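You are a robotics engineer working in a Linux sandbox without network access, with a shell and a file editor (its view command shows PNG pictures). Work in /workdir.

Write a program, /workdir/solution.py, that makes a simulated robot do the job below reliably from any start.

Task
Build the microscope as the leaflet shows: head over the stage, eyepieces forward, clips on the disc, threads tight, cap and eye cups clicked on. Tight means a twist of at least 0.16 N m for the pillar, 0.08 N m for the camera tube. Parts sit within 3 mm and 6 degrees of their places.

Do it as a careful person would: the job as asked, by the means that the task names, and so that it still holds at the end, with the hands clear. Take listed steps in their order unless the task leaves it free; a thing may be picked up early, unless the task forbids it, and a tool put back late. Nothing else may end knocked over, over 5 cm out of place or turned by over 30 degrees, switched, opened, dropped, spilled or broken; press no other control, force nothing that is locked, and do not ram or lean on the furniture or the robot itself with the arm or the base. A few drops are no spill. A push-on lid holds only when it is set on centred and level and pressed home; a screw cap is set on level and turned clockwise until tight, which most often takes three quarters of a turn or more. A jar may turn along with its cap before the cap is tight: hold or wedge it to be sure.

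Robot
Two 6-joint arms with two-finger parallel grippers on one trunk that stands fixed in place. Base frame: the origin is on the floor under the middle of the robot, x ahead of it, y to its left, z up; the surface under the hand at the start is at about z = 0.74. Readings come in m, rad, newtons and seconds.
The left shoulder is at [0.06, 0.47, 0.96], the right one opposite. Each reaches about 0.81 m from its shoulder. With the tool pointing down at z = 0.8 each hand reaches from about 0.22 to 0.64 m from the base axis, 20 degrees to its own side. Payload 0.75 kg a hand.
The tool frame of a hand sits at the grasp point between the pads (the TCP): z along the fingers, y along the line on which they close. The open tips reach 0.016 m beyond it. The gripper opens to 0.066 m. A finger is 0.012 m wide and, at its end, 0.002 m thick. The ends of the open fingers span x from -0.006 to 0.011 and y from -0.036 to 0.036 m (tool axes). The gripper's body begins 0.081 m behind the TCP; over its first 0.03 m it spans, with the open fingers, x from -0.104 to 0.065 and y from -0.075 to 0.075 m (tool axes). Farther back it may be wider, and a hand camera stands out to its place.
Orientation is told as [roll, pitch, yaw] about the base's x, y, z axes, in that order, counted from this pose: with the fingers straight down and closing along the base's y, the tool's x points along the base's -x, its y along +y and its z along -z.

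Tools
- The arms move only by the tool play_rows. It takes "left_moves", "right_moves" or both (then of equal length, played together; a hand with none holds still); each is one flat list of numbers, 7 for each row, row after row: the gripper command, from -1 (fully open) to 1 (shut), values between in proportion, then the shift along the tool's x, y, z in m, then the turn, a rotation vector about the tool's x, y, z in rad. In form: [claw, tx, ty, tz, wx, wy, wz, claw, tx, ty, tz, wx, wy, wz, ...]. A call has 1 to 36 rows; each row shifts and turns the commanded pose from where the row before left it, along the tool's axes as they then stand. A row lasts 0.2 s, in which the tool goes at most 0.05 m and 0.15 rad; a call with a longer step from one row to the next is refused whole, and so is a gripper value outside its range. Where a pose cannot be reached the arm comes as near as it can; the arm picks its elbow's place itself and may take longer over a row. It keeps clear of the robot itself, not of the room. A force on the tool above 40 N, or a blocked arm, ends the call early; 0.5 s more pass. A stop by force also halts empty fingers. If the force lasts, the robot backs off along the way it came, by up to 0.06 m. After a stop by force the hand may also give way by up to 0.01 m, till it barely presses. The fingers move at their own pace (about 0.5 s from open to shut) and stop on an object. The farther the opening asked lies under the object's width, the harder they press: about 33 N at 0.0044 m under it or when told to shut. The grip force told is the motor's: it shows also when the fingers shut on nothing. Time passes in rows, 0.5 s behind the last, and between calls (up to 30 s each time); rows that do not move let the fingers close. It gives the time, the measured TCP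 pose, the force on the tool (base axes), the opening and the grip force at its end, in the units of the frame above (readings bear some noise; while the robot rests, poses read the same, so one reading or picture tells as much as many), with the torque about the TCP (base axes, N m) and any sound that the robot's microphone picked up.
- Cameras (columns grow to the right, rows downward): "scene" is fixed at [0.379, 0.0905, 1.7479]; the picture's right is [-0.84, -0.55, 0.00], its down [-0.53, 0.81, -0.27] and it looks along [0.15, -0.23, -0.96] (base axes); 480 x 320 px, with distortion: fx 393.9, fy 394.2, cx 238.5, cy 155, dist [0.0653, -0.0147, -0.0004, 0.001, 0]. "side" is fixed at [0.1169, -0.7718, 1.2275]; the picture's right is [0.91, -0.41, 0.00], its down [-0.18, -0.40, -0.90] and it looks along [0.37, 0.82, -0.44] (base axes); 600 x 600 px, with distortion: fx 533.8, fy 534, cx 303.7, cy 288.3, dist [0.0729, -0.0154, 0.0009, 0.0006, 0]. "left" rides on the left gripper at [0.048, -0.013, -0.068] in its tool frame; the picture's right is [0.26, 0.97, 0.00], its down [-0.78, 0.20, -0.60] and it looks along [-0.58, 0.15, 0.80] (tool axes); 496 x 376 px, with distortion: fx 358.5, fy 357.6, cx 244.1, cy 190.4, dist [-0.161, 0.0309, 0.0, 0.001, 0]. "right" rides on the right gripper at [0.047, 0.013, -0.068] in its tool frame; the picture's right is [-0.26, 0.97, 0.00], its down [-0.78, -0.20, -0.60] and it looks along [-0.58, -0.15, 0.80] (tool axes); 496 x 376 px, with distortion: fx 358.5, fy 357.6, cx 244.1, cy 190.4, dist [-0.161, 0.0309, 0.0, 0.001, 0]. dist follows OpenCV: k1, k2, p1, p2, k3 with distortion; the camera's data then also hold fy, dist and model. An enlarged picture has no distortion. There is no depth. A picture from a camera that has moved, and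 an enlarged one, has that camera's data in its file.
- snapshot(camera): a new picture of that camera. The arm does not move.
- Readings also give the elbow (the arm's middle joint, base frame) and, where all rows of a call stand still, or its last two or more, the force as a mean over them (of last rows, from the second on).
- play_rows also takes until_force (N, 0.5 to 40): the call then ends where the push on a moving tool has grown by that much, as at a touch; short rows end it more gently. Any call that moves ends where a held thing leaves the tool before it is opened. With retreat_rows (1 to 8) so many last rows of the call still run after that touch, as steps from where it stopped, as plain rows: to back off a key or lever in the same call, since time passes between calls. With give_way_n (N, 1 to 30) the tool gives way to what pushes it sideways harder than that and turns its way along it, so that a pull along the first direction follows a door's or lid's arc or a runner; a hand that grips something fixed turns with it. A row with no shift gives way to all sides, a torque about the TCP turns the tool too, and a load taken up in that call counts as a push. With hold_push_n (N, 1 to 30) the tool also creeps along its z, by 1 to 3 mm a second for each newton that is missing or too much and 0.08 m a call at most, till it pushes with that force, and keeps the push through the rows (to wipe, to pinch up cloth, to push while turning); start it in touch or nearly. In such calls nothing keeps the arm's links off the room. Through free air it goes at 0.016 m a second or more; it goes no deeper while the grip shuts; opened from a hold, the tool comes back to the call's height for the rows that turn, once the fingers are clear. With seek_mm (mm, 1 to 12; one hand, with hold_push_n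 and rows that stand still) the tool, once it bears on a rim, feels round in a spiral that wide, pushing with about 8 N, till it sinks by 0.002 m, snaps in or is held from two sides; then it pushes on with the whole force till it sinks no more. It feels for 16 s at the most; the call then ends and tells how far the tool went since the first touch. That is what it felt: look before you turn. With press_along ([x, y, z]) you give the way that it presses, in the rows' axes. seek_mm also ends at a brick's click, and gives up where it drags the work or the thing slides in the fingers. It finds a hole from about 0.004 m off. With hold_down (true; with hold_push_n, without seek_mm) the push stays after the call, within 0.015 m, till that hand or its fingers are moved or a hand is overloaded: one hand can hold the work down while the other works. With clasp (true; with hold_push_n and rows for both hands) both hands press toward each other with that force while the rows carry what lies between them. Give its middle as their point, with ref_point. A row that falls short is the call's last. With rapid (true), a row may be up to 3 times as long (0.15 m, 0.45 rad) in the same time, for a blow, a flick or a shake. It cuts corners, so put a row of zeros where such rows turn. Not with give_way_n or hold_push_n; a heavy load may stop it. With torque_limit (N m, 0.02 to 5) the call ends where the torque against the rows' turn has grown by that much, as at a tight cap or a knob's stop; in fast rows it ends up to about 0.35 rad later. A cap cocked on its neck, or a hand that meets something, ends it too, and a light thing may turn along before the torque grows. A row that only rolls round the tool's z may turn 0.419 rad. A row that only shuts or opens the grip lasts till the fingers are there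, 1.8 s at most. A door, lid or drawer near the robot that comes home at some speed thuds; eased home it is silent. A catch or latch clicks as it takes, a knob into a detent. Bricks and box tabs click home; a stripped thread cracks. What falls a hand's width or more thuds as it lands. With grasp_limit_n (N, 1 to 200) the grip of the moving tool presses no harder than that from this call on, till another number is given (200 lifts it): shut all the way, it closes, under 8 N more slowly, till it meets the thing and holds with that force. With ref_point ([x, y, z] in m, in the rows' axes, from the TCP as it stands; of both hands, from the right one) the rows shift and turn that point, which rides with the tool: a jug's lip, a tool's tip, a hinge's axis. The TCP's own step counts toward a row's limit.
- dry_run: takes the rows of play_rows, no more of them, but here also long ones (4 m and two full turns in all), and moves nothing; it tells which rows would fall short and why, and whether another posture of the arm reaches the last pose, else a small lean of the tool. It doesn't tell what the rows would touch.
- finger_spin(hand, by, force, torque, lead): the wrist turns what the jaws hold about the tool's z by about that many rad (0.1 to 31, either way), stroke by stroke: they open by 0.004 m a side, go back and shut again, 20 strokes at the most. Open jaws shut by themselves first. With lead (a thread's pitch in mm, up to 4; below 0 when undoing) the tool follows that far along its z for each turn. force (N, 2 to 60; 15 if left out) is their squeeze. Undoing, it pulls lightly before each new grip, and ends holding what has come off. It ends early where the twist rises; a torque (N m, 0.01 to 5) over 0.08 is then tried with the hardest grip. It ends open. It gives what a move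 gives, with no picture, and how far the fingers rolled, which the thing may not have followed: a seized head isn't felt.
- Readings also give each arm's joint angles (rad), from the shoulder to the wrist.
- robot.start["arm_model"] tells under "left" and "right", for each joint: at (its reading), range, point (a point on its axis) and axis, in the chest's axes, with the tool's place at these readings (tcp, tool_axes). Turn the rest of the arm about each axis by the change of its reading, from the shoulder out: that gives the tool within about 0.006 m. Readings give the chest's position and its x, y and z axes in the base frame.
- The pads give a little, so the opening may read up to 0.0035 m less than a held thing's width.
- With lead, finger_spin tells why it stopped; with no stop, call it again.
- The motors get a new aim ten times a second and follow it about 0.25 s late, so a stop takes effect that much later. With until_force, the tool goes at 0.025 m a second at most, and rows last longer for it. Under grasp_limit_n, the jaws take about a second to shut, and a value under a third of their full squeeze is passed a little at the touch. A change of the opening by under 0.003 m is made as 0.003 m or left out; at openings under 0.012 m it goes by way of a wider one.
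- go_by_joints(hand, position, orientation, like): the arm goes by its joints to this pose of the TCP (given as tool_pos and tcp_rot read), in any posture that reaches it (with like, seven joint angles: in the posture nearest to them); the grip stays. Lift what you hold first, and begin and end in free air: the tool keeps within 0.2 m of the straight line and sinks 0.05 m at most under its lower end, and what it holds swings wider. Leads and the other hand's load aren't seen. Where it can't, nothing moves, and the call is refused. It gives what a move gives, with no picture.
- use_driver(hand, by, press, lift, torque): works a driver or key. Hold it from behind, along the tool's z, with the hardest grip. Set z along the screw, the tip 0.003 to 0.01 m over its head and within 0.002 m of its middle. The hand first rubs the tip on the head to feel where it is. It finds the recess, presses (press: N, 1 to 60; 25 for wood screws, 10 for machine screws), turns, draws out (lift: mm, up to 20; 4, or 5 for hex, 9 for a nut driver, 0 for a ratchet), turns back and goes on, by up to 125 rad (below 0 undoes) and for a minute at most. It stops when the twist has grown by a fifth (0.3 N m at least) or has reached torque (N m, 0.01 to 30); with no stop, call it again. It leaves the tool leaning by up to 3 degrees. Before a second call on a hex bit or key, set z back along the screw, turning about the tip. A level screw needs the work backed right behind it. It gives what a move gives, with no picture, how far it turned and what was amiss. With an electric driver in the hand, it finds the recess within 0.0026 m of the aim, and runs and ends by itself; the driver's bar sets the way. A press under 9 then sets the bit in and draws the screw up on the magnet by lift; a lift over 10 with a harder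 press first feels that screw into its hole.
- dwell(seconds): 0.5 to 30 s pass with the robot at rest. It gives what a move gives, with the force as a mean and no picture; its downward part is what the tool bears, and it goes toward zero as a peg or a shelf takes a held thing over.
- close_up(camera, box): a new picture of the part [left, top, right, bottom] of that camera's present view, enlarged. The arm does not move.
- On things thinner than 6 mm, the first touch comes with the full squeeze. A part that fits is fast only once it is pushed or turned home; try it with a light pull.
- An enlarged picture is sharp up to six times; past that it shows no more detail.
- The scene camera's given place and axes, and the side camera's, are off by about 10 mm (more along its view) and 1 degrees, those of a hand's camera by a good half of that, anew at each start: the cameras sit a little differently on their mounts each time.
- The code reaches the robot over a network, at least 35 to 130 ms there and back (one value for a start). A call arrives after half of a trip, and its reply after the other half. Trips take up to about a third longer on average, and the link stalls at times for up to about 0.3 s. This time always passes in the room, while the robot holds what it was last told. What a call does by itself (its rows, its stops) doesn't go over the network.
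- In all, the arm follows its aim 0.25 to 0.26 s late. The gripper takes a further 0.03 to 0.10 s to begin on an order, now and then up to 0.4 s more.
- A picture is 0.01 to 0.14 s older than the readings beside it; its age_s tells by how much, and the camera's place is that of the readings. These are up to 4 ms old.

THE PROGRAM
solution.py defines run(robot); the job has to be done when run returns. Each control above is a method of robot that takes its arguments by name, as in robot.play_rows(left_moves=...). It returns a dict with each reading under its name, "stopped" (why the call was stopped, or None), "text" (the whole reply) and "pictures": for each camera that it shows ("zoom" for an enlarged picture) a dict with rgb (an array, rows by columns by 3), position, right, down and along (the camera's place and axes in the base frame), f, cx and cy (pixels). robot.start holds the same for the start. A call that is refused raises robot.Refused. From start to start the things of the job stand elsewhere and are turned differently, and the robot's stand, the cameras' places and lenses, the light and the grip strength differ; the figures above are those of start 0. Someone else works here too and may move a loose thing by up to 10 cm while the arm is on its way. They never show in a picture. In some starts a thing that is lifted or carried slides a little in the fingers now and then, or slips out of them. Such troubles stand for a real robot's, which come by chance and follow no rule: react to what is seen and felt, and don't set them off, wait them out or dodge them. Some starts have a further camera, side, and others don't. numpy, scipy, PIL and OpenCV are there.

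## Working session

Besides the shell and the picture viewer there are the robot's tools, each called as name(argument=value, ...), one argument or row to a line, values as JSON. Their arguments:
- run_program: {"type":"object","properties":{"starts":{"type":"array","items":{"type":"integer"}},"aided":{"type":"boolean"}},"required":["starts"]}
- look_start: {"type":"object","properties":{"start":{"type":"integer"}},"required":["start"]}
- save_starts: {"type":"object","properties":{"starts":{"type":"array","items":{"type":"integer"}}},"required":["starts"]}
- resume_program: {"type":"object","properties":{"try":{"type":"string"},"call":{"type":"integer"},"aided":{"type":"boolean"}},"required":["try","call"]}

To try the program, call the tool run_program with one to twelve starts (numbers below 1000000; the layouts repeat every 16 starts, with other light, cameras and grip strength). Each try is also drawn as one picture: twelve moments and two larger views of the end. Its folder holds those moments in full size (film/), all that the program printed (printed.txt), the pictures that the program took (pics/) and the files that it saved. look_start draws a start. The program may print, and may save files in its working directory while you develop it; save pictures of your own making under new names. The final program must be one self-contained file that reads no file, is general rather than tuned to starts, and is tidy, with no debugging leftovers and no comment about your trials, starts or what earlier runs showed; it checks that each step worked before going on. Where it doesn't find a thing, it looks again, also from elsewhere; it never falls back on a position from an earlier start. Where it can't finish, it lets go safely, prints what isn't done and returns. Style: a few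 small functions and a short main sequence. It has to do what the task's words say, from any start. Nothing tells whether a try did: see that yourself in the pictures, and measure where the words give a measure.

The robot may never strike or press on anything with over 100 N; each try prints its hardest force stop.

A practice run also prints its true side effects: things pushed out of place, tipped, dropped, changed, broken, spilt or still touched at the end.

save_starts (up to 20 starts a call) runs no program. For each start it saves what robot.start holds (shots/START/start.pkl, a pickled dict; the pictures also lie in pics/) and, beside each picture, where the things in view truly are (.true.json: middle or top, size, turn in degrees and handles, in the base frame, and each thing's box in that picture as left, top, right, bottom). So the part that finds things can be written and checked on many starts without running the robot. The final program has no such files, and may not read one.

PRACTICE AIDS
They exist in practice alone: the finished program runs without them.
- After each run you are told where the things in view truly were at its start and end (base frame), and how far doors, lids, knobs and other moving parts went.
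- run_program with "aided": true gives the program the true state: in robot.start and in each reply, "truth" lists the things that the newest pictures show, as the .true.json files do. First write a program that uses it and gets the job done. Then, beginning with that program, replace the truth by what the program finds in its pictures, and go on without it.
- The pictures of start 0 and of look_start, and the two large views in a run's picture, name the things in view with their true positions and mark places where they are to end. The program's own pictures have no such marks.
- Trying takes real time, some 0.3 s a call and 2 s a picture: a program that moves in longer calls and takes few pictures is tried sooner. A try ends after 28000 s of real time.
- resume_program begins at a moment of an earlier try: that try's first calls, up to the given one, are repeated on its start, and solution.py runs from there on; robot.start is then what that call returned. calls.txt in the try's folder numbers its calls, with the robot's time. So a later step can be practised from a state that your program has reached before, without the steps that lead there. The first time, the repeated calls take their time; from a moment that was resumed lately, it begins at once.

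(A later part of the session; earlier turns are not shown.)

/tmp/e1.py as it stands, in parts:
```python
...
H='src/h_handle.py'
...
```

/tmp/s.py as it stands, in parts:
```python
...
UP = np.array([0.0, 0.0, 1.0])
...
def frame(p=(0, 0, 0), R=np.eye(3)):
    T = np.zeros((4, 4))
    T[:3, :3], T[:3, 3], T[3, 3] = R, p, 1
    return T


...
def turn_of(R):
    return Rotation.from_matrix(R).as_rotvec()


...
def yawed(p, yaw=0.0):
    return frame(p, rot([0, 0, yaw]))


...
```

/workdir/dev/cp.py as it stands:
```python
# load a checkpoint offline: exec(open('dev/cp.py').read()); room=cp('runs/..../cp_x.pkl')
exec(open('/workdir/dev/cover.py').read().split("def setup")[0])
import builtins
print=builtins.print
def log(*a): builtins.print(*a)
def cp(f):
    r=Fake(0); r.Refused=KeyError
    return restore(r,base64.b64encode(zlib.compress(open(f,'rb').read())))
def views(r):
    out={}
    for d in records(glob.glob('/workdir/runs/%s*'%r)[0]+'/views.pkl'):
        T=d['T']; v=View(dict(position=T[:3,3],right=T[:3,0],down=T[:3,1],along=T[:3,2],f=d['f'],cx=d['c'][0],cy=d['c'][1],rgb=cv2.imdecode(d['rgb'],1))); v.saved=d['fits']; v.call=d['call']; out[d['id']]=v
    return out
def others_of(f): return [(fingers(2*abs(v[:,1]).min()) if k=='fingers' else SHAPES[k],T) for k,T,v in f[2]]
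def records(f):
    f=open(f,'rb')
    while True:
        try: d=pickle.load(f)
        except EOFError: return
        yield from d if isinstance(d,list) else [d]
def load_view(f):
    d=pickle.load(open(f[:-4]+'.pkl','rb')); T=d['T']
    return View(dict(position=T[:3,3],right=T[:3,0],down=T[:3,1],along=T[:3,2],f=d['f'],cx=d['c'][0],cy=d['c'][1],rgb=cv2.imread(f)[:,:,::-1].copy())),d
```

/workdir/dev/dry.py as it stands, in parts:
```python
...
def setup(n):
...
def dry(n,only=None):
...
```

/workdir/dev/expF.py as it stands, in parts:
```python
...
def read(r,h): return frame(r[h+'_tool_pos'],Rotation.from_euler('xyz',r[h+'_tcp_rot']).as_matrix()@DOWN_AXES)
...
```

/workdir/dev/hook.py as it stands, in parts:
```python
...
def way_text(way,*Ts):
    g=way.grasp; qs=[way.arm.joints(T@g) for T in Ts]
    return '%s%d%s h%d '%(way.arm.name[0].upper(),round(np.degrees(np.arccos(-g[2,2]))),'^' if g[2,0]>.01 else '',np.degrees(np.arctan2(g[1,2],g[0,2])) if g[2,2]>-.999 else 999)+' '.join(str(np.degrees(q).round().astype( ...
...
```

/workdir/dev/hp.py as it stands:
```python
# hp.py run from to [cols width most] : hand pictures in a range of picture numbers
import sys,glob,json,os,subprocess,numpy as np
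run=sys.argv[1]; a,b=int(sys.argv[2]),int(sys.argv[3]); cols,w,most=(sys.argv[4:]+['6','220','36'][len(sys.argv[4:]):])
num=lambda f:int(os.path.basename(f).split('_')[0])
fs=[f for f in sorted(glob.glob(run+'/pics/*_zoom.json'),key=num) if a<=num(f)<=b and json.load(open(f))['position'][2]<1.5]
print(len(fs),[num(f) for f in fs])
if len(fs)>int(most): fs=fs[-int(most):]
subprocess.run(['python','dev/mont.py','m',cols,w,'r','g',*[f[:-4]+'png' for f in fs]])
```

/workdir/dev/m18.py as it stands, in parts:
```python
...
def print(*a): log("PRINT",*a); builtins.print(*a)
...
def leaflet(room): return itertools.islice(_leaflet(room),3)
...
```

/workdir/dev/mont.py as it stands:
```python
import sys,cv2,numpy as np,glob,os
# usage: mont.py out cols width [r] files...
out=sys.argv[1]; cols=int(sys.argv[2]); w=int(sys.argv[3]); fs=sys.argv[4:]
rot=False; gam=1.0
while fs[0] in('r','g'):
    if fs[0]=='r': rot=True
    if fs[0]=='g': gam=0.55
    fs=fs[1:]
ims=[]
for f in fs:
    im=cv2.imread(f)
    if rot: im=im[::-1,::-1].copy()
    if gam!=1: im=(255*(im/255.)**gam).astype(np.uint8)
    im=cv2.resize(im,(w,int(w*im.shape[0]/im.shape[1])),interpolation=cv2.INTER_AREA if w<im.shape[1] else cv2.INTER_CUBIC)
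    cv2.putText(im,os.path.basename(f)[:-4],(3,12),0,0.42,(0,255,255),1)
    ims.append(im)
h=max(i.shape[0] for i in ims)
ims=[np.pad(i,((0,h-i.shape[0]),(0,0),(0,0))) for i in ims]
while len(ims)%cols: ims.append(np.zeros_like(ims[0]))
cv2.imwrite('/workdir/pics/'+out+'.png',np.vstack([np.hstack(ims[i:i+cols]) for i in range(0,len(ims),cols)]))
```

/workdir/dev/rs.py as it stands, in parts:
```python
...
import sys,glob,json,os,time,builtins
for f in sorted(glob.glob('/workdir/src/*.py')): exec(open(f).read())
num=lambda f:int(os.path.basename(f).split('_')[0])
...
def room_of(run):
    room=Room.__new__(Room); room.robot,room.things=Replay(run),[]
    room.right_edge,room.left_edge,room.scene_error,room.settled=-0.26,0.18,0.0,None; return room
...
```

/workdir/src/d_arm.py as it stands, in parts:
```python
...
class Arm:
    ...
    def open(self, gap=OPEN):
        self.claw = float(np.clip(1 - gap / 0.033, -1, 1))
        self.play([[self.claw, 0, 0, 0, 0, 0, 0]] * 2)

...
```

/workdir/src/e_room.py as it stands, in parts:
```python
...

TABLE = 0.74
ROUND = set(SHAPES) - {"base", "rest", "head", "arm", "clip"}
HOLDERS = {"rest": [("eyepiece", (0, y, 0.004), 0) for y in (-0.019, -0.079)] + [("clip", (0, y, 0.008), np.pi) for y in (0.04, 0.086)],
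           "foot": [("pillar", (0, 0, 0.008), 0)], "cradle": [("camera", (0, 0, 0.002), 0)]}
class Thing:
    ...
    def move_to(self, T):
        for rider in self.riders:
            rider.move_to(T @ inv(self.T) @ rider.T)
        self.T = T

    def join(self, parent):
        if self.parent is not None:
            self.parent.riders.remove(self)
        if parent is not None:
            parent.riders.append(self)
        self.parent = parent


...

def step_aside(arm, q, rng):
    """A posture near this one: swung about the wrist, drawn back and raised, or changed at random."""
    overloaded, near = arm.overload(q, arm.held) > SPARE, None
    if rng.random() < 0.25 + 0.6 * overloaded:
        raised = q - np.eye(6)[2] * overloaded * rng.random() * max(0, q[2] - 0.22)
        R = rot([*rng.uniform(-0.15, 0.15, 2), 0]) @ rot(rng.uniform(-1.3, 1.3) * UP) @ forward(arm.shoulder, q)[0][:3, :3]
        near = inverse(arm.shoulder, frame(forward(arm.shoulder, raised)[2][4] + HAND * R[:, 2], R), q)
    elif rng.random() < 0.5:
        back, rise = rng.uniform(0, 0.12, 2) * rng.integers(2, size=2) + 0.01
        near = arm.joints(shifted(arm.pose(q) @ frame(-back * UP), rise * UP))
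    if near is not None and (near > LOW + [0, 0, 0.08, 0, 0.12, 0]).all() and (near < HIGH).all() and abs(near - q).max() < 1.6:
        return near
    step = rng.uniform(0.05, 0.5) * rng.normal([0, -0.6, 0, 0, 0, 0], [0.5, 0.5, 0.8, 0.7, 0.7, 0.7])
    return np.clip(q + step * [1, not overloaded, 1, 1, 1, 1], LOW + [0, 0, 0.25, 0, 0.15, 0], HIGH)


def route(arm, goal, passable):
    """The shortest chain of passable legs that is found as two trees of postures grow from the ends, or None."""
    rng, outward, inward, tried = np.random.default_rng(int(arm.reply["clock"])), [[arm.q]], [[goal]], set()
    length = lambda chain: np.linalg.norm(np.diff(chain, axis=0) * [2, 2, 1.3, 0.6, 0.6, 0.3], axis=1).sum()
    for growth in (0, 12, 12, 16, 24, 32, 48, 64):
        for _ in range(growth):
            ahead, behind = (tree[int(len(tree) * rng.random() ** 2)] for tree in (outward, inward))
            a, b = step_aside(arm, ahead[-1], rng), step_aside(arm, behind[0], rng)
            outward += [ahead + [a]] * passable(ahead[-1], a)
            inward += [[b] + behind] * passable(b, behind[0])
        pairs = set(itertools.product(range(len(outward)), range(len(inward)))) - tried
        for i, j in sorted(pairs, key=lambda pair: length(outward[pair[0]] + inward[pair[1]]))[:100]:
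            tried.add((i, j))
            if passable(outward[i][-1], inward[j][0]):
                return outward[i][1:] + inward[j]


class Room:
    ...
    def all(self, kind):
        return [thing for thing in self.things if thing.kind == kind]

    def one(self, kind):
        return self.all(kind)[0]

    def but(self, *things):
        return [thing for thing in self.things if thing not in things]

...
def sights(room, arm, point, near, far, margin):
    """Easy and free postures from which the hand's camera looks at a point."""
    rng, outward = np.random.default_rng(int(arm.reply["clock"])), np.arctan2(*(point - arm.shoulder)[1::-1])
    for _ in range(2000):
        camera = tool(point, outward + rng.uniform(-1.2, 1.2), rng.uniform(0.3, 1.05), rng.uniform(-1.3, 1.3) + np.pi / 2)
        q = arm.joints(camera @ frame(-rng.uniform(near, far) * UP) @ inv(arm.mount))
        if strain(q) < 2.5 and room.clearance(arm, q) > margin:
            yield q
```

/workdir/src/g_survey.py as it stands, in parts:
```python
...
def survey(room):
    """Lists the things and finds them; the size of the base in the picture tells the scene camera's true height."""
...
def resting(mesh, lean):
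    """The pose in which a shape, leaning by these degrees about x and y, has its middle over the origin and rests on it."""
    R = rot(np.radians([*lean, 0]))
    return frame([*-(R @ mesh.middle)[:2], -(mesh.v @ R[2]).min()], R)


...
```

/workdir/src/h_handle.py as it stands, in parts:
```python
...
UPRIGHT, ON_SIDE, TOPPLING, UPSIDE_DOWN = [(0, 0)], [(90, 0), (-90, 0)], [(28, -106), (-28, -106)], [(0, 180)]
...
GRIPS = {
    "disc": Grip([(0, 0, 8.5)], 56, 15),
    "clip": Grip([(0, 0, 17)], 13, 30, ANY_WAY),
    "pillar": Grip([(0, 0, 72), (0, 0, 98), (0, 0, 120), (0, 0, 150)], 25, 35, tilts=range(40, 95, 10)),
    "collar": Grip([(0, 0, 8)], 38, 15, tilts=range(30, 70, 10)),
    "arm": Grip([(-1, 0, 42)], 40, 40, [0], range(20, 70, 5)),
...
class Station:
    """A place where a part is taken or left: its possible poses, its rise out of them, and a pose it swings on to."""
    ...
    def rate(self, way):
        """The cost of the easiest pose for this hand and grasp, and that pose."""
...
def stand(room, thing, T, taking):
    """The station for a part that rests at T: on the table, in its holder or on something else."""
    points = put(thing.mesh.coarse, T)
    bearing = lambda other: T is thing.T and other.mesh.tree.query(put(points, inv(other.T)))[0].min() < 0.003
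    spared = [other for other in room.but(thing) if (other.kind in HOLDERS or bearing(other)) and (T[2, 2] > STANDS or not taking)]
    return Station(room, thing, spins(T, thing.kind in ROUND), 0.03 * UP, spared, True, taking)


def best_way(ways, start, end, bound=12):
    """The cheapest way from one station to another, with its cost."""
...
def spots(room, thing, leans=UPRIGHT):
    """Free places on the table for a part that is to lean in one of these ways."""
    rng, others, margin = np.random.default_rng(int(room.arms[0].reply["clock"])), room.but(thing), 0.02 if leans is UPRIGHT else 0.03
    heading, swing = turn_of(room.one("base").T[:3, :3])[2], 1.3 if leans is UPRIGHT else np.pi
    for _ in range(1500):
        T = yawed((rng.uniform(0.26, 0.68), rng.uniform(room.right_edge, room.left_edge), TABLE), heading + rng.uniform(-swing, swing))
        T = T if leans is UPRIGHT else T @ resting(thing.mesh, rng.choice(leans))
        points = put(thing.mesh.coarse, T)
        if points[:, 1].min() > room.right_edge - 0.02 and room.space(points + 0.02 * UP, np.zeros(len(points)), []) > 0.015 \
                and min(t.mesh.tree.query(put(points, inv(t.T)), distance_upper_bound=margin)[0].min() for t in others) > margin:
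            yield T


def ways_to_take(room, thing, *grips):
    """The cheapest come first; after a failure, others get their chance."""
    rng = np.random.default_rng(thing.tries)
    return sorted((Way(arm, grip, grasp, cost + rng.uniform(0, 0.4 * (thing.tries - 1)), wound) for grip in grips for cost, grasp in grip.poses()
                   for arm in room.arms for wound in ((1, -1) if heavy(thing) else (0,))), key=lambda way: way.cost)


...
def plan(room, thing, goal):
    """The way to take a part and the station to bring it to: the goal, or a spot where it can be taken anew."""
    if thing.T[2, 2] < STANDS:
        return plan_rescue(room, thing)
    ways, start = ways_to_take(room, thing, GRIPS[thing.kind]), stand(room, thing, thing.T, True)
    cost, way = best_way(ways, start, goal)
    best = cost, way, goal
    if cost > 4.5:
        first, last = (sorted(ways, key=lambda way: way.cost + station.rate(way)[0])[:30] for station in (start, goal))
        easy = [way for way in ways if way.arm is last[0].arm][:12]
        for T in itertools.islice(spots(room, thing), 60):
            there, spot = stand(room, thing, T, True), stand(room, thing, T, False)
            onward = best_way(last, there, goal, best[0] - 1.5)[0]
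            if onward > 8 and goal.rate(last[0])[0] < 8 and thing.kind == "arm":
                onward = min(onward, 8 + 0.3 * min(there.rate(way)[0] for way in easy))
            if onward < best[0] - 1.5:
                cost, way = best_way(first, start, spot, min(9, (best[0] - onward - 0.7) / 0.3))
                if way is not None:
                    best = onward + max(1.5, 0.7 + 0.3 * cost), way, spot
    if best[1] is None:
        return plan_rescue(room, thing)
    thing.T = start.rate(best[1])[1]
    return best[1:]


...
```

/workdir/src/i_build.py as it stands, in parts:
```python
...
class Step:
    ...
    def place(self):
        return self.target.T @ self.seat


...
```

View /workdir/runs/061_start77/film.png

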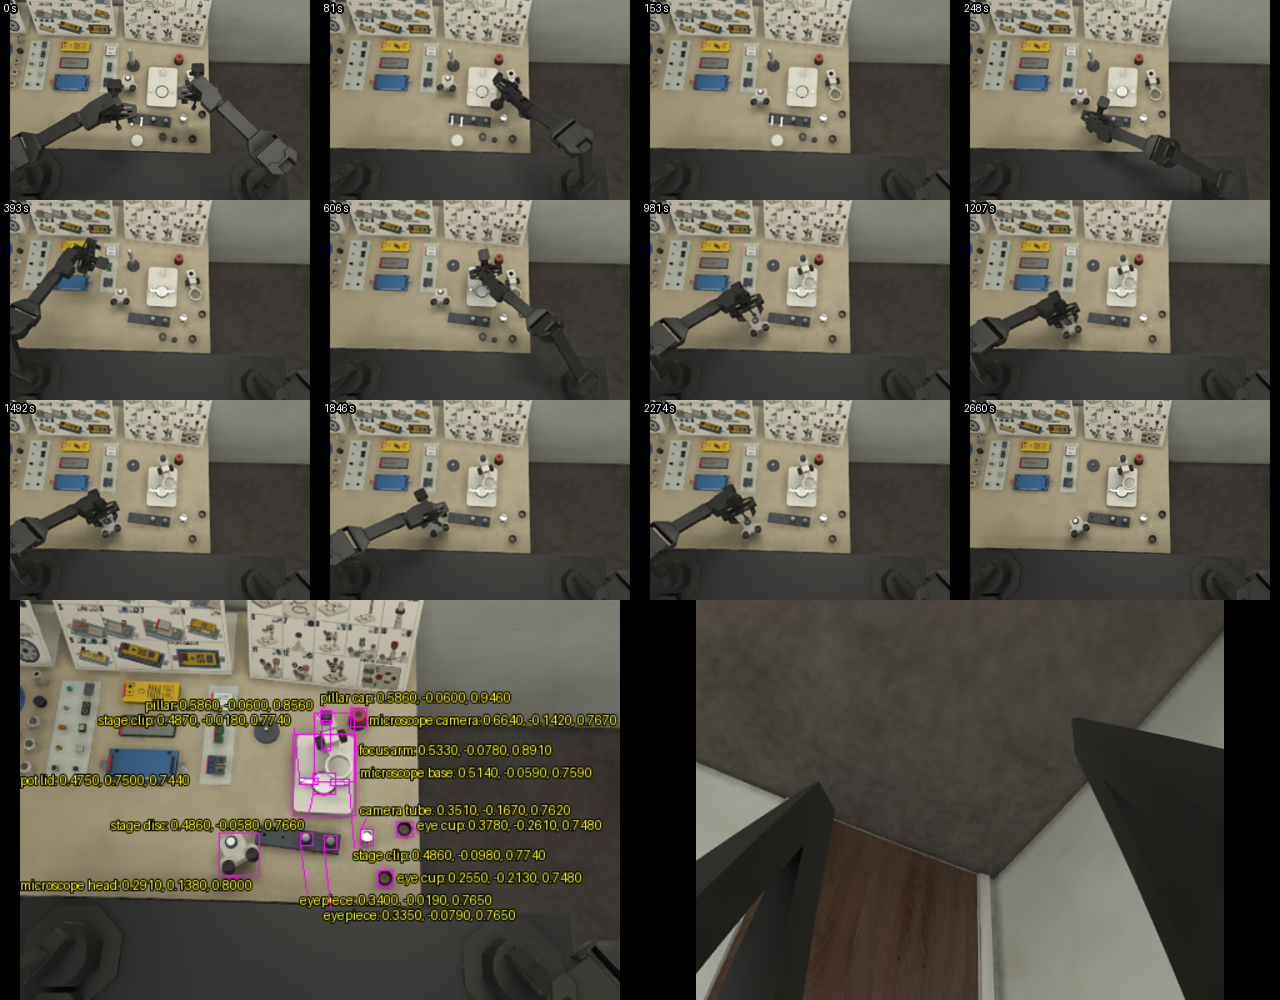

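```bash
cd /workdir; cat > dev/hd.py <<'E'
# head hand-over planning: python dev/hd.py layout [x y yaw] 
import sys; ARGS=sys.argv[1:]; sys.argv=sys.argv[:1]; __name__='x'
exec(open('/workdir/dev/dry.py').read())
def ready(n):
    room=setup(n)
    for step in leaflet(room):
        if step.kind=='head': step.thing=room.one('head'); step.thing.tries=1; return room,step
        t=next(t for t in room.all(step.kind) if not t.fitted); t.move_to(step.place()); t.join(step.target)
def goal_of(room,step):
    seat=step.place(); return Station(room,step.thing,[seat@yawed((0,0,0),a) for a in np.radians(range(-48,49,8))],(step.depth+.028)*UP,[step.target])
E
cat > /tmp/d.py <<'E'
exec(open('/workdir/dev/hd.py').read())
room,step=ready(13); H=step.thing; P=builtins.print
P([(t.kind,mm(t.T[:2,3])) for t in room.things],room.left_edge,room.right_edge)
H.T=yawed((.297,.141,.74),np.radians(30)); goal=goal_of(room,step)
ways=ways_to_take(room,H,GRIPS['head']); start=stand(room,H,H.T,True)
P('goal',sorted((round(w.cost+goal.rate(w)[0],1),way_text(w),w.wound) for w in ways)[:10])
P('start',sorted((round(w.cost+start.rate(w)[0],1),way_text(w),w.wound) for w in ways)[:10])
last=sorted(ways,key=lambda w:w.cost+goal.rate(w)[0])[:30]
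k=0
for T in itertools.islice(spots(room,H),400):
    k+=1
    there,spot=stand(room,H,T,True),stand(room,H,T,False)
    on=best_way(last,there,goal); 
    if on[1] is not None:
        c=best_way(ways,start,spot); P(k,mm(T[:2,3]),np.degrees(turn_of(T[:3,:3])[2]).round(),'onward %.1f'%on[0],way_text(on[1]),'first %.1f'%c[0],c[1] and way_text(c[1]))
P(k)
E
time python /tmp/d.py
```

```text
[('base', array([514., -59.])), ('disc', array([486. , -58.5])), ('collar', array([586. , -60.3])), ('arm', array([586. , -60.3])), ('head', array([512.4, 109.6])), ('camera', array([ 664., -142.])), ('pillar', array([586. , -60.3])), ('cap', array([586. , -60.3])), ('cup', array([ 255., -213.])), ('cup', array([ 378., -261.])), ('tube', array([ 351., -167.])), ('rest', array([341.,  -2.])), ('cradle', array([ 664., -142.])), ('foot', array([631.,  97.])), ('eyepiece', array([339.3, -20.9])), ('eyepiece', array([334.1, -80.7])), ('clip', array([487. ,  -2.5])), ('clip', array([ 485. , -114.5]))] 0.18 -0.261
goal [(np.float64(1.0), 'R25^ h0 ', -1), (np.float64(1.1), 'R25^ h0 ', 1), (np.float64(1.3), 'R25 h0 ', -1), (np.float64(1.3), 'R25 h0 ', 1), (np.float64(1.4), 'R20^ h0 ', -1), (np.float64(1.5), 'R20 h0 ', -1), (np.float64(1.5), 'R20 h0 ', 1), (np.float64(1.5), 'R20^ h0 ', 1), (np.float64(1.5), 'R25^ h0 ', -1), (np.float64(1.6), 'R25^ h0 ', 1)]
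start [(np.float64(1.3), 'L0 h999 ', -1), (np.float64(1.4), 'L5 h0 ', -1), (np.float64(1.4), 'L5^ h0 ', 1), (np.float64(1.5), 'L10 h0 ', -1), (np.float64(1.6), 'L0 h999 ', -1), (np.float64(1.6), 'L10^ h0 ', 1), (np.float64(1.6), 'L15^ h0 ', 1), (np.float64(1.6), 'L5^ h0 ', 1), (np.float64(1.7), 'L5 h0 ', -1), (np.float64(1.8), 'L10 h0 ', -1)]
2 [282.9 148.5] 60.0 onward 5.2 R25 h0  first 1.1 L5^ h0 
3 [ 608.7 -225.3] 7.0 onward 3.2 R20 h0  first 12.0 None
5 [ 455.9 -183.2] 4.0 onward 2.3 R20 h0  first 12.0 None
7 [ 468.5 -208.8] -13.0 onward 2.3 R20 h0  first 12.0 None
8 [ 652.3 -218.8] 20.0 onward 4.4 R20 h0  first 12.0 None
10 [ 463.3 -191.4] -10.0 onward 2.3 R20 h0  first 12.0 None
12 [269.1  46. ] -56.0 onward 5.5 R10 h0  first 1.1 L0 h999 
13 [ 582.4 -221. ] -68.0 onward 4.6 R15 h0  first 12.0 None
14 [264.1 -55.7] 40.0 onward 2.3 R20 h0  first 2.6 L0 h999 
15 [ 526.9 -203.8] -44.0 onward 3.4 R15 h0  first 12.0 None
18 [ 526.3 -226.4] -53.0 onward 2.3 R20 h0  first 12.0 None
20 [ 422.8 -182.9] -39.0 onward 2.3 R20 h0  first 12.0 None
23 [ 284.9 -153. ] -12.0 onward 2.3 R20 h0  first 12.0 None
24 [ 479.2 -181. ] 21.0 onward 2.3 R20 h0  first 12.0 None
25 [ 521.3 -208.2] 18.0 onward 2.3 R20 h0  first 12.0 None
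27 [ 531.9 -198.7] 51.0 onward 2.3 R20 h0  first 12.0 None
29 [ 563.2 -232.9] -34.0 onward 2.7 R20 h0  first 12.0 None
31 [263.   52.1] 1.0 onward 2.8 R20 h0  first 1.1 L0 h999 
32 [ 426.2 -220.4] -75.0 onward 2.3 R20 h0  first 12.0 None
33 [ 472.8 -216. ] 25.0 onward 2.3 R20 h0  first 12.0 None
36 [ 575.8 -223.3] -38.0 onward 3.0 R20 h0  first 12.0 None
39 [272.6  55.7] -9.0 onward 3.1 R20 h0  first 1.1 L0 h999 
40 [274.   27.7] -68.0 onward 4.2 R15 h0  first 1.1 L0 h999 
41 [ 552.1 -214.3] -1.0 onward 2.4 R20 h0  first 12.0 None
42 [260.3   9.1] 71.0 onward 2.3 R20 h0  first 1.4 L5^ h0 
46 [281.9 111.2] 42.0 onward 3.9 R20 h0  first 1.1 L5^ h0 
47 [273.3  43.1] -63.0 onward 5.6 R10 h0  first 1.1 L0 h999 
48 [263.7 -23.4] 8.0 onward 2.3 R20 h0  first 1.5 L5^ h0 
49 [ 453.5 -232.7] -53.0 onward 2.3 R20 h0  first 12.0 None
53 [ 472.8 -222.8] -23.0 onward 2.3 R20 h0  first 12.0 None
55 [266.9 138.1] 43.0 onward 4.7 R25 h0  first 1.1 L5^ h0 
59 [ 533.9 -230.5] -33.0 onward 2.3 R20 h0  first 12.0 None
64 [ 466.4 -210. ] 35.0 onward 2.3 R20 h0  first 12.0 None
66 [ 430.4 -221.7] 1.0 onward 2.3 R20 h0  first 12.0 None
67 [275.5  53.8] 23.0 onward 2.7 R20 h0  first 1.1 L0 h999 
82 [263.8 -75.2] -8.0 onward 2.3 R20 h0  first 3.2 L15 h0 
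85 [266.1  85.4] 16.0 onward 3.4 R20 h0  first 1.1 L0 h999 
88 [ 504.6 -232.9] -6.0 onward 2.3 R20 h0  first 12.0 None
89 [ 526.  -215.9] -25.0 onward 2.3 R20 h0  first 12.0 None
93 [ 492.2 -185.4] 36.0 onward 2.3 R20 h0  first 12.0 None
95 [ 626.7 -229. ] -15.0 onward 3.8 R20 h0  first 12.0 None
97 [ 613.1 -233.6] -45.0 onward 4.0 R20 h0  first 12.0 None
99 [ 540.3 -242.1] -22.0 onward 2.3 R20 h0  first 12.0 None
105 [ 542.7 -205.8] -38.0 onward 3.0 R15 h0  first 12.0 None
107 [ 561.4 -202.8] -62.0 onward 3.8 R15 h0  first 12.0 None
110 [ 421.1 -212. ] 5.0 onward 2.3 R20 h0  first 12.0 None
111 [ 596.  -205.3] 15.0 onward 3.2 R20 h0  first 12.0 None
121 [ 450.6 -212.3] 11.0 onward 2.3 R20 h0  first 12.0 None
124 [ 543.  -198.2] -5.0 onward 3.9 R15 h0  first 12.0 None
129 [ 520.  -210.7] 52.0 onward 2.3 R20 h0  first 12.0 None
130 [ 431.7 -214.5] 38.0 onward 2.3 R20 h0  first 12.0 None
136 [ 482.1 -225.1] -31.0 onward 2.3 R20 h0  first 12.0 None
146 [ 584.8 -196.7] 59.0 onward 3.1 R20 h0  first 12.0 None
147 [ 595.3 -214.9] 69.0 onward 3.3 R20 h0  first 12.0 None
148 [ 428.  -217.2] 20.0 onward 2.3 R20 h0  first 12.0 None
151 [ 266.9 -122.8] -18.0 onward 2.3 R20 h0  first 6.4 L25 h0 
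154 [ 649.2 -226.1] -4.0 onward 4.5 R20 h0  first 12.0 None
157 [ 495.2 -187.2] 23.0 onward 2.3 R20 h0  first 12.0 None
164 [ 488.6 -208.5] 49.0 onward 2.3 R20 h0  first 12.0 None
169 [ 481.2 -218.9] 26.0 onward 2.3 R20 h0  first 12.0 None
171 [ 512.3 -216. ] 29.0 onward 2.3 R20 h0  first 12.0 None
174 [263.8 126. ] 62.0 onward 3.9 R20 h0  first 1.2 L5^ h0 
178 [ 531.3 -209.4] -63.0 onward 3.0 R15 h0  first 12.0 None
179 [ 467.  -242.4] -63.0 onward 2.3 R20 h0  first 12.0 None
184 [ 477.6 -206.1] -63.0 onward 2.8 R15 h0  first 12.0 None
191 [263.5  56.2] -16.0 onward 3.2 R20 h0  first 1.1 L0 h999 
192 [ 493.9 -213. ] 28.0 onward 2.3 R20 h0  first 12.0 None
194 [ 318.  -232.2] 0.0 onward 2.3 R20 h0  first 12.0 None
195 [ 578.7 -190.8] -42.0 onward 3.9 R20 h0  first 12.0 None
196 [ 557.7 -208.2] -23.0 onward 2.8 R20 h0  first 12.0 None
197 [ 609.9 -221.8] -42.0 onward 4.0 R20 h0  first 12.0 None
199 [ 611.4 -221.1] -3.0 onward 3.4 R20 h0  first 12.0 None
201 [ 437.9 -191.9] -70.0 onward 3.2 R15 h0  first 12.0 None
205 [ 617.3 -202.2] -32.0 onward 4.5 R20 h0  first 12.0 None
206 [417.6  68. ] 20.0 onward 5.3 R25 h0  first 1.6 L10 h0 
208 [ 554.6 -208.9] -50.0 onward 3.0 R20 h0  first 12.0 None
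209 [ 454.1 -233.4] -58.0 onward 2.3 R20 h0  first 12.0 None
212 [ 577.8 -239.3] -24.0 onward 2.7 R20 h0  first 12.0 None
213 [ 488.7 -199.8] 25.0 onward 2.3 R20 h0  first 12.0 None
217 [ 627.2 -205. ] -26.0 onward 4.7 R25 h0  first 12.0 None
219 [ 439.  -201.7] 43.0 onward 2.3 R20 h0  first 12.0 None
222 [ 496.2 -215.1] 30.0 onward 2.3 R20 h0  first 12.0 None
224 [ 562.9 -207. ] 59.0 onward 2.6 R20 h0  first 12.0 None
226 [ 551.8 -241.6] -38.0 onward 2.4 R20 h0  first 12.0 None
228 [ 484.4 -190.7] 65.0 onward 2.3 R20 h0  first 12.0 None
229 [ 426.3 -216.8] -40.0 onward 2.3 R20 h0  first 12.0 None
230 [282.8 111.4] 19.0 onward 4.4 R20 h0  first 1.1 L0 h999 
231 [ 450.8 -208.6] -33.0 onward 2.4 R20 h0  first 12.0 None
232 [ 464.5 -195.5] -73.0 onward 4.9 R10^ h0  first 12.0 None
234 [ 552.7 -211.5] 37.0 onward 2.3 R20 h0  first 12.0 None
236 [ 441.2 -181.9] 46.0 onward 2.3 R20 h0  first 12.0 None
237 [272.7  10.6] -67.0 onward 3.2 R15 h0  first 1.2 L0 h999 
238
real	0m25.490s
user	0m25.571s
sys	0m0.056s
```

```bash
cd /workdir; cat > /tmp/e.py <<'E'
__name__='x'; exec(open('/workdir/dev/rs.py').read())
room=room_of('runs/061_start77'); survey(room)
print([(t.kind,(1000*t.T[:2,3]).round().tolist()) for t in room.things],room.left_edge,room.right_edge)
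E
python /tmp/e.py; cat src/f_calib.py; grep -h "^\[.*errors" runs/05[1-3]*/log.txt | sed 's/.*\] \[\(.*\)\] \[.*/\1/' | head -40
```

```text
[('base', [538.0, -58.0]), ('rest', [365.0, -1.0]), ('eyepiece', [363.0, -20.0]), ('eyepiece', [358.0, -80.0]), ('clip', [368.0, 39.0]), ('clip', [372.0, 84.0]), ('head', [535.0, 111.0]), ('arm', [601.0, -201.0]), ('foot', [656.0, 99.0]), ('pillar', [656.0, 99.0]), ('cradle', [691.0, -140.0]), ('camera', [691.0, -140.0]), ('disc', [262.0, 55.0]), ('cap', [271.0, -125.0]), ('cup', [278.0, -212.0]), ('cup', [402.0, -260.0]), ('collar', [285.0, -68.0]), ('tube', [374.0, -166.0])] 0.18 -0.26027018622310194


# ---------------------------------------------------------------- calibration of an arm on the microscope's base

ERROR_SPREAD = np.r_[[0.05] * 6, 0.003, 0.003, 0.008, [0.02] * 3, [0.005] * 3, [0.015] * 3]
FINGERTIPS = (0.0039, 0.0, 0.0)
BASE_MARKS = np.array([(x, y, 0.02) for x in (-0.1, 0, 0.1) for y in (-0.07, 0.07)])


def viewpoints(room, arm, count):
    """Postures, as unlike as can be, from which the hand's camera sees the base."""
    found = list(itertools.islice(sights(room, arm, put(0.02 * UP, room.one("base").T), 0.2, 0.34, 0.055), 120))
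    chosen = [min(found, key=strain)]
    while len(chosen) < count:
        chosen.append(max(found, key=lambda q: min(np.linalg.norm((q - c) * [2, 2, 1.5, 1, 1, 0.7]) for c in chosen)))
    order = chosen[:1]
    while len(order) < count:
        order.append(min((q for q in chosen if not any(q is o for o in order)), key=lambda q: abs(q - order[-1]).sum()))
    return order


def solve_errors(arm, base, sightings):
    """Fits the arm's errors to the base's poses as its camera saw them; gives each sighting's misfit in pixels."""
    def misfits(errors):
        pairs = [(put(BASE_MARKS, inv(arm.pose(q, errors) @ arm.mount) @ base.T), put(BASE_MARKS, T)) for q, T in sightings]
        return np.array([310 * (a[:, :2] / a[:, 2:] - b[:, :2] / b[:, 2:]).ravel() for a, b in pairs])

    def residuals(x):
        errors = x * ERROR_SPREAD
        return np.r_[np.arcsinh(misfits(errors) / 1.5).ravel() * 1.5, x]

    arm.errors = least_squares(residuals, arm.errors / ERROR_SPREAD + 1e-3, max_nfev=25).x * ERROR_SPREAD
    return np.sqrt((misfits(arm.errors) ** 2).mean(1))


def find_fingers(arm, views):
    """The camera's pose on the tool, from the fingers' outline: they alone stay dark in every picture."""
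    view = copy.copy(views[0])
    view.__dict__.pop("slopes", None)
    bright = np.sort([v.image for v in views], axis=0)[-2]
    level = cv2.threshold(bright.mean(2).clip(0, 255).astype(np.uint8), 0, 255, cv2.THRESH_OTSU)[0]
    view.image = bright.clip(level - 12, level + 12)
    mesh, usual, tries = fingers(arm.gap), inv(moved(np.eye(4), arm.errors[12:]) @ arm.mount) @ frame(FINGERTIPS), []
    mesh.crease[:] = False
    for depth in np.arange(-0.006, 0.007, 0.003):
        start = shifted(usual, depth * UP)
        start = shifted(start, put(0.01 * UP, slide(view, mesh, start, 30)[0]) - put(0.01 * UP, start))
        tries.append(fit(view, mesh, start, usual, [0.004] * 3 + [0.005] * 3, reaches=(8, 8, 6, 6, 4, 4, 3, 3, 2, 2)))
    T, quality = max(tries, key=lambda found: found[1])
    if quality < 0.4:
        raise Trouble(f"the {arm.name} fingers were not recognised")
    return inv(T)


def calibrate(room, arm):
    """Finds the errors of the arm's readings and the true place of its camera."""
    base, views, sightings = room.one("base"), [], []
    for q in viewpoints(room, arm, 9):
        room.travel(arm, q, 0.05)
        view = arm.look()
        views.append(view)
        others = room.scene(view, arm, base)
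        T = slide(view, base.mesh, inv(view.T) @ base.T, 70 if len(sightings) < 4 else 30, others)[0]
        for _ in range(2):
            others = [(m, T @ inv(base.T) @ view.T @ U) for m, U in room.scene(view, None, base)] + others[-1:]
            T, quality = fit(view, base.mesh, T, T, [0.02] * 3 + [0.1] * 3, others, (10, 8, 6, 5, 4, 3, 2, 2, 1.5, 1.5))
        if quality > 0.4:
            sightings.append((arm.q, T))
            misfit = solve_errors(arm, base, sightings)
    if len(sightings) < 6 or np.sort(misfit)[5] > 2:
        raise Trouble(f"the {arm.name} camera did not recognise the base")
    mount = find_fingers(arm, views)
    arm.errors[12:] = twist(np.eye(4), moved(np.eye(4), arm.errors[12:]) @ arm.mount @ inv(mount))
    arm.mount = mount
13.5 13.4 -2.1
11.3 17.6 -0.6
-12.7   7.7  -2.9
-4.2  8.4 -1.7
 7.7 -8.5 -3. 
15.7 -3.3 -0.5
 -3.3 -10.9  -0.5
 1.6 -9.6 -1.4
 5.9 -0.7 -4.9
 6.7  5.4 -0.5
6.5 6.7 0.4
10.1  8.  -1.9
 17.  -28.7  -2.6
 20.8 -26.    1.5
18.2 -6.3 -0.7
10.3 -7.1  1.5
-11.6  11.   -1.8
-12.1   9.2   3. 
-15.6   2.1  -2.1
-18.6   6.7  -1.7
31.4 12.  -1.7
43.9  7.7 -2.9
14.5 -0.6 -1.5
-3.9  0.  -1.2
22.8 -4.  -2.3
 9.6  1.  -1.4
-16.2  -9.9  -2.1
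 0.5 -5.7 -2.1
-21.9  20.4  -5.6
-11.6  25.6  -3. 
  5.2 -20.4  -1.6
  7.1 -21.   -4.3
  4.7 -16.8  -4.3
 -0.8 -11.3  -3.3
-2.9 18.5 -1.9
18.7 21.2 -0.2
  2.  -40.3  -1.2
 10.9 -36.2  -0.6
 30.5 -25.2  -1.3
 27.5 -22.   -6.8
```

```bash
cd /workdir; python dev/hp.py runs/061_start77 520 900 8 200 48
```

```text
38 [520, 530, 533, 535, 548, 550, 556, 596, 608, 610, 623, 626, 633, 655, 665, 667, 687, 690, 706, 708, 727, 730, 745, 747, 765, 768, 784, 786, 806, 809, 825, 827, 845, 849, 865, 867, 885, 888]
```

View /workdir/pics/m.png

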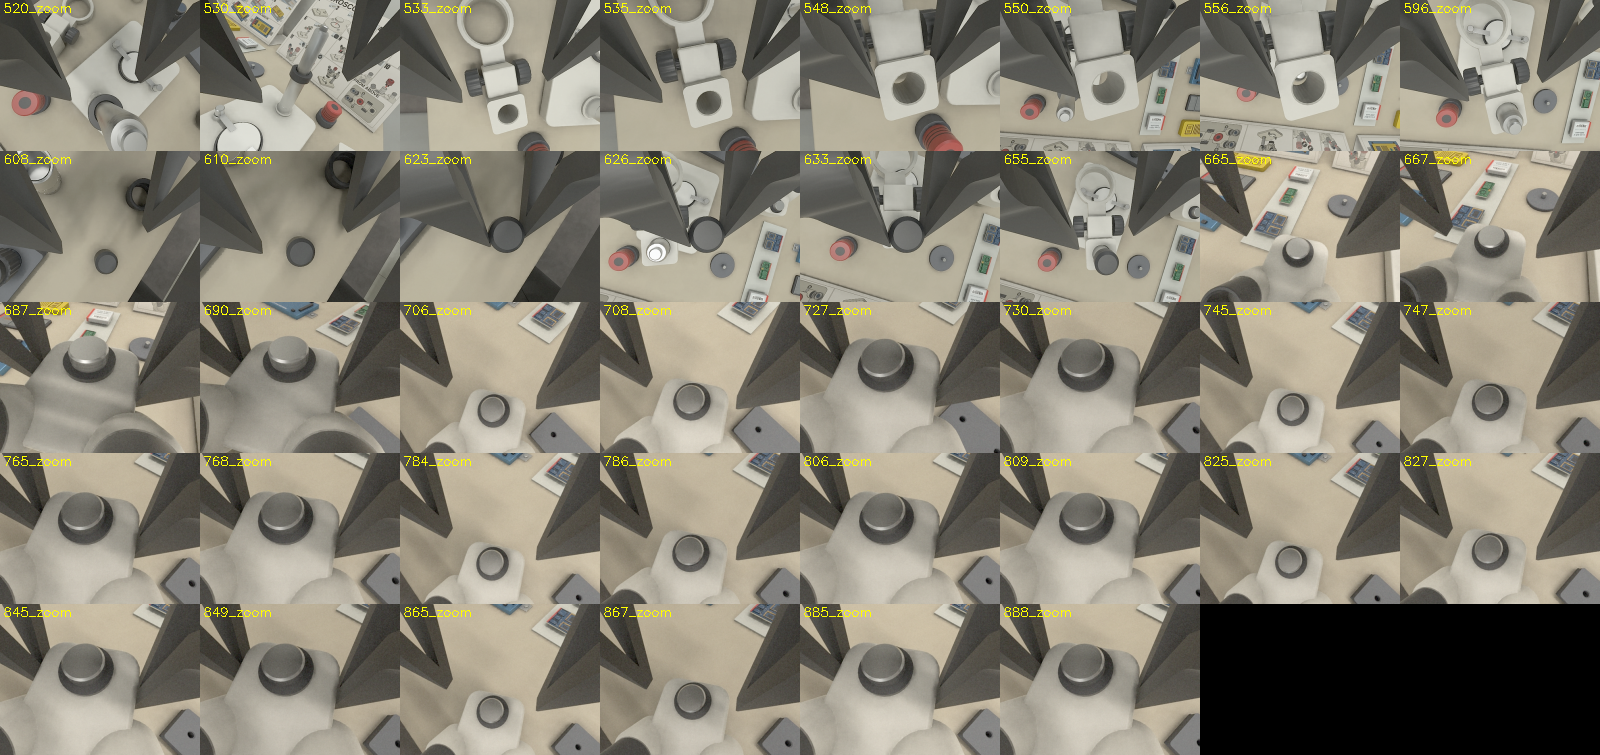

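```bash
cd /workdir; ls runs/05[1-3]*/cp_pillar_cap.pkl | wc -l; cat > /tmp/f.py <<'E'
exec(open('/workdir/dev/cp.py').read())
for f in sorted(glob.glob('/workdir/runs/05[1-3]*/cp_pillar_cap.pkl'))[int(sys.argv[1])::2]:
    room=cp(f); H=room.one('head'); H.tries=1; seat=room.one('arm').T@frame((-.1,0,-.028))
    goal=Station(room,H,[seat@yawed((0,0,0),a) for a in np.radians(range(-48,49,8))],.074*UP,[room.one('arm')])
    ways=ways_to_take(room,H,GRIPS['head']); last=sorted(ways,key=lambda w:w.cost+goal.rate(w)[0])[:30]; L=[w for w in ways if w.arm is not last[0].arm]
    k=0; good=[]
    for T in itertools.islice(spots(room,H),150):
        k+=1
        if T[1,3]<-.13: continue
        there,spot=stand(room,H,T,True),stand(room,H,T,False); on=best_way(last,there,goal)
        if on[1] is not None and best_way(L,spot,spot,9)[1] is not None: good.append((k,round(float(on[0]),1)))
    n=int(f.split('start')[1].split('/')[0])
    print(n,n%16,last[0].arm.name,'%.1f'%goal.rate(last[0])[0],'e9',mm([a.errors[9] for a in room.arms]),'spots',k,'good',len(good),'<4.5:',sum(g[1]<4.5 for g in good),'in60',sum(g[0]<=60 for g in good),flush=True)
E
(python /tmp/f.py 0 > /tmp/f0.txt & python /tmp/f.py 1 > /tmp/f1.txt; wait); sort -k2 -n /tmp/f0.txt /tmp/f1.txt
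```

```text
15
32 0 right 1.6 e9 [13.5 11.3] spots 150 good 27 <4.5: 17 in60 10
48 0 right 1.5 e9 [22.8  9.6] spots 150 good 26 <4.5: 17 in60 12
33 1 right 0.9 e9 [-12.7  -4.2] spots 150 good 30 <4.5: 29 in60 11
49 1 right 1.0 e9 [-16.2   0.5] spots 150 good 27 <4.5: 23 in60 9
34 2 left 2.3 e9 [ 7.7 15.7] spots 150 good 24 <4.5: 0 in60 8
50 2 left 2.2 e9 [-21.9 -11.6] spots 150 good 14 <4.5: 0 in60 2
35 3 right 0.9 e9 [-3.3  1.6] spots 150 good 15 <4.5: 13 in60 7
51 3 right 0.9 e9 [5.2 7.1] spots 150 good 12 <4.5: 8 in60 4
52 4 right 0.9 e9 [ 4.7 -0.8] spots 150 good 9 <4.5: 7 in60 5
37 5 right 1.5 e9 [ 6.5 10.1] spots 150 good 21 <4.5: 12 in60 4
53 5 right 1.3 e9 [-2.9 18.7] spots 150 good 20 <4.5: 11 in60 5
38 6 right 2.0 e9 [17.  20.8] spots 150 good 4 <4.5: 1 in60 2
54 6 right 2.0 e9 [ 2.  10.9] spots 150 good 4 <4.5: 0 in60 2
55 7 right 0.7 e9 [30.5 27.5] spots 150 good 6 <4.5: 6 in60 3
42 10 right 2.8 e9 [31.4 43.9] spots 150 good 46 <4.5: 0 in60 16
```

```bash
cd /workdir; grep -n "rng" src/*.py; python - <<'E'
def rep(f,a,b):
    s=open('/workdir/src/'+f).read(); assert s.count(a)==1,(f,a,s.count(a)); open('/workdir/src/'+f,'w').write(s.replace(a,b))
rep('e_room.py','TABLE = 0.74\n','TABLE = 0.74\nCHANCE = np.random.default_rng(0)\n')
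rep('e_room.py','def step_aside(arm, q, rng):','def step_aside(arm, q):')
rep('e_room.py','''    rng, outward, inward, tried = np.random.default_rng(int(arm.reply["clock"])), [[arm.q]], [[goal]], set()''','''    outward, inward, tried = [[arm.q]], [[goal]], set()''')
rep('e_room.py','step_aside(arm, ahead[-1], rng), step_aside(arm, behind[0], rng)','step_aside(arm, ahead[-1]), step_aside(arm, behind[0])')
rep('e_room.py','''    rng, outward = np.random.default_rng(int(arm.reply["clock"])), np.arctan2''','''    outward = np.arctan2''')
s=open('/workdir/src/e_room.py').read(); open('/workdir/src/e_room.py','w').write(s.replace('rng.','CHANCE.').replace('default_CHANCE.','default_rng.'))
rep('h_handle.py','''    """Free places on the table for a part that is to lean in one of these ways."""
    rng, others, margin = np.random.default_rng(int(room.arms[0].reply["clock"])), room.but(thing), 0.02 if leans is UPRIGHT else 0.03
    heading, swing = turn_of(room.one("base").T[:3, :3])[2], 1.3 if leans is UPRIGHT else np.pi
    for _ in range(1500):
        T = yawed((rng.uniform(0.26, 0.68), rng.uniform(room.right_edge, room.left_edge), TABLE), heading + rng.uniform(-swing, swing))
        T = T if leans is UPRIGHT else T @ resting(thing.mesh, rng.choice(leans))
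''','''    """Free places on the table for a part that is to lean in one of these ways; the later ones may lie nearer to other things."""
    others, heading, swing = room.but(thing), turn_of(room.one("base").T[:3, :3])[2], 1.3 if leans is UPRIGHT else np.pi
    for margin in np.repeat([0.02, 0.016, 0.012], 2000) + 0.01 * (leans is not UPRIGHT):
        T = yawed((*CHANCE.uniform([0.25, room.right_edge], [0.68, room.left_edge]), TABLE), heading + CHANCE.uniform(-swing, swing))
        T = T if leans is UPRIGHT else T @ resting(thing.mesh, CHANCE.choice(leans))
''')
rep('h_handle.py','''        for T in itertools.islice(spots(room, thing), 60):
            there, spot''','''        for count, T in enumerate(spots(room, thing)):
            if count > 60 and best[0] < 6 or count > 200 and best[1] is not None:
                break
            there, spot''')
E
grep -n "rng\|CHANCE" src/*.py | cut -c1-170
cat > /tmp/g.py <<'E'
exec(open('/workdir/dev/hd.py').read())
P=builtins.print
for n in map(int,ARGS):
  for e9 in (0,.015,.03):
    room,step=ready(n); H=step.thing; room.left_edge=.18
    for a in room.arms:
        a.errors[9]=e9; a.shoulder=a.shoulder-[e9,0,0]
    H.T=yawed((.297,.141,.74),np.radians(30)); t=time.time(); goal=goal_of(room,step); s=''
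    for hop in range(4):
        way,st=_plan(room,H,goal); T=st.rate(way)[1]; s+=' '+way_text(way).split()[0]+('GOAL' if st is goal else str(mm(T[:2,3]).round()))
        if st is goal: break
        H.T=T
    P(n,e9,s,'%.0fs'%(time.time()-t),flush=True)
E
(python /tmp/g.py 13 4 & python /tmp/g.py 6 7; wait)
```

```text
src/e_room.py:66:def step_aside(arm, q, rng):
src/e_room.py:69:    if rng.random() < 0.25 + 0.6 * overloaded:
src/e_room.py:70:        raised = q - np.eye(6)[2] * overloaded * rng.random() * max(0, q[2] - 0.22)
src/e_room.py:71:        R = rot([*rng.uniform(-0.15, 0.15, 2), 0]) @ rot(rng.uniform(-1.3, 1.3) * UP) @ forward(arm.shoulder, q)[0][:3, :3]
src/e_room.py:73:    elif rng.random() < 0.5:
src/e_room.py:74:        back, rise = rng.uniform(0, 0.12, 2) * rng.integers(2, size=2) + 0.01
src/e_room.py:78:    step = rng.uniform(0.05, 0.5) * rng.normal([0, -0.6, 0, 0, 0, 0], [0.5, 0.5, 0.8, 0.7, 0.7, 0.7])
src/e_room.py:84:    rng, outward, inward, tried = np.random.default_rng(int(arm.reply["clock"])), [[arm.q]], [[goal]], set()
src/e_room.py:88:            ahead, behind = (tree[int(len(tree) * rng.random() ** 2)] for tree in (outward, inward))
src/e_room.py:89:            a, b = step_aside(arm, ahead[-1], rng), step_aside(arm, behind[0], rng)
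src/e_room.py:205:    rng, outward = np.random.default_rng(int(arm.reply["clock"])), np.arctan2(*(point - arm.shoulder)[1::-1])
src/e_room.py:207:        camera = tool(point, outward + rng.uniform(-1.2, 1.2), rng.uniform(0.3, 1.05), rng.uniform(-1.3, 1.3) + np.pi / 2)
src/e_room.py:208:        q = arm.joints(camera @ frame(-rng.uniform(near, far) * UP) @ inv(arm.mount))
src/h_handle.py:139:    rng, others, margin = np.random.default_rng(int(room.arms[0].reply["clock"])), room.but(thing), 0.02 if leans is UPRIGHT else 0.03
src/h_handle.py:142:        T = yawed((rng.uniform(0.26, 0.68), rng.uniform(room.right_edge, room.left_edge), TABLE), heading + rng.uniform(-swing, swing))
src/h_handle.py:143:        T = T if leans is UPRIGHT else T @ resting(thing.mesh, rng.choice(leans))
src/h_handle.py:152:    rng = np.random.default_rng(thing.tries)
src/h_handle.py:153:    return sorted((Way(arm, grip, grasp, cost + rng.uniform(0, 0.4 * (thing.tries - 1)), wound) for grip in grips for cost, grasp in grip.poses()
src/e_room.py:6:CHANCE = np.random.default_rng(0)
src/e_room.py:70:    if CHANCE.random() < 0.25 + 0.6 * overloaded:
src/e_room.py:71:        raised = q - np.eye(6)[2] * overloaded * CHANCE.random() * max(0, q[2] - 0.22)
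src/e_room.py:72:        R = rot([*CHANCE.uniform(-0.15, 0.15, 2), 0]) @ rot(CHANCE.uniform(-1.3, 1.3) * UP) @ forward(arm.shoulder, q)[0][:3, :3]
src/e_room.py:74:    elif CHANCE.random() < 0.5:
src/e_room.py:75:        back, rise = CHANCE.uniform(0, 0.12, 2) * CHANCE.integers(2, size=2) + 0.01
src/e_room.py:79:    step = CHANCE.uniform(0.05, 0.5) * CHANCE.normal([0, -0.6, 0, 0, 0, 0], [0.5, 0.5, 0.8, 0.7, 0.7, 0.7])
src/e_room.py:89:            ahead, behind = (tree[int(len(tree) * CHANCE.random() ** 2)] for tree in (outward, inward))
src/e_room.py:208:        camera = tool(point, outward + CHANCE.uniform(-1.2, 1.2), CHANCE.uniform(0.3, 1.05), CHANCE.uniform(-1.3, 1.3) + np.pi / 2)
src/e_room.py:209:        q = arm.joints(camera @ frame(-CHANCE.uniform(near, far) * UP) @ inv(arm.mount))
src/h_handle.py:141:        T = yawed((*CHANCE.uniform([0.25, room.right_edge], [0.68, room.left_edge]), TABLE), heading + CHANCE.uniform(-swing, swing))
src/h_handle.py:142:        T = T if leans is UPRIGHT else T @ resting(thing.mesh, CHANCE.choice(leans))
src/h_handle.py:151:    rng = np.random.default_rng(thing.tries)
src/h_handle.py:152:    return sorted((Way(arm, grip, grasp, cost + rng.uniform(0, 0.4 * (thing.tries - 1)), wound) for grip in grips for cost, grasp in grip.poses()
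6 0  L10[268. -16.] R25GOAL 4s
13 0  L10[268. -17.] R20GOAL 5s
6 0.015  L0[272.  51.] R25GOAL 10s
13 0.015  L5^[280. 110.] R20GOAL 9s
6 0.03  L5^[306. 123.] R25GOAL 9s
7 0  L0[269. -16.] R15GOAL 6s
13 0.03  L0[435.  73.] R25[ 430. -210.] R20GOAL 16s
7 0.015  L5^[373. 100.] R20GOAL 5s
4 0  L5^[263.   8.] R20GOAL 4s
7 0.03  L0[410.  51.] R20GOAL 6s
4 0.015  L5^[304. 122.] R20GOAL 5s
4 0.03  L0[294.  93.] R20GOAL 7s
```

```bash
cd /workdir; (timeout 400 python dev/dry.py 13 & timeout 400 python dev/dry.py 6; wait); cat src/*.py > solution.py; rm -rf src_bak_062; cp -r src src_bak_062; python -c "import solution; print('ok')"
```

```text
13 | dis R20^(1.0) | cli R20(1.2) | cli R20^(1.0) | pil L60^(2.7)[ov -0.5 0.6]@0,150 | col R30^> R40^(1.9) | arm R50^f(1.3) | cap R40^(1.4) | hea L10^>[ov 1.1 -0.4]@12,70 raise0.97  haul50/t10(15) R20(1.1)[ov -0.7 0.2]@12,70 turn(-20,-36) | tub R40^(1.0) | cam R50^(0.9) | eye R10(0.7) | eye R0(0.6) | cup R20^(0.8) | cup R0(0.6) 51s
6 | dis R30^(1.2) | cli L30^(1.3) | cli R20^(1.1) | pil L60^>[ov 0.7 -0.6]@0,98 lean18 R50^(1.3)[ov -2.4 0.1]@0,72 | col R30^> R40^(3.5) | arm R45^(3.0)[ov -1.3 0.7] | cap R40^(3.4) | hea L20^>[ov 1.9 -1.1]@17,72 raise1.80  haul90/t19(19) lean12 R25(2.2)[ov -0.1 1.0]@17,72 turn(-20,-43) | tub R40^(1.2) | cam R50^(1.0) | eye R20^(1.0) | eye R0(0.8) | cup R30^(0.9) | cup R20^(0.8) 68s
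ok
```

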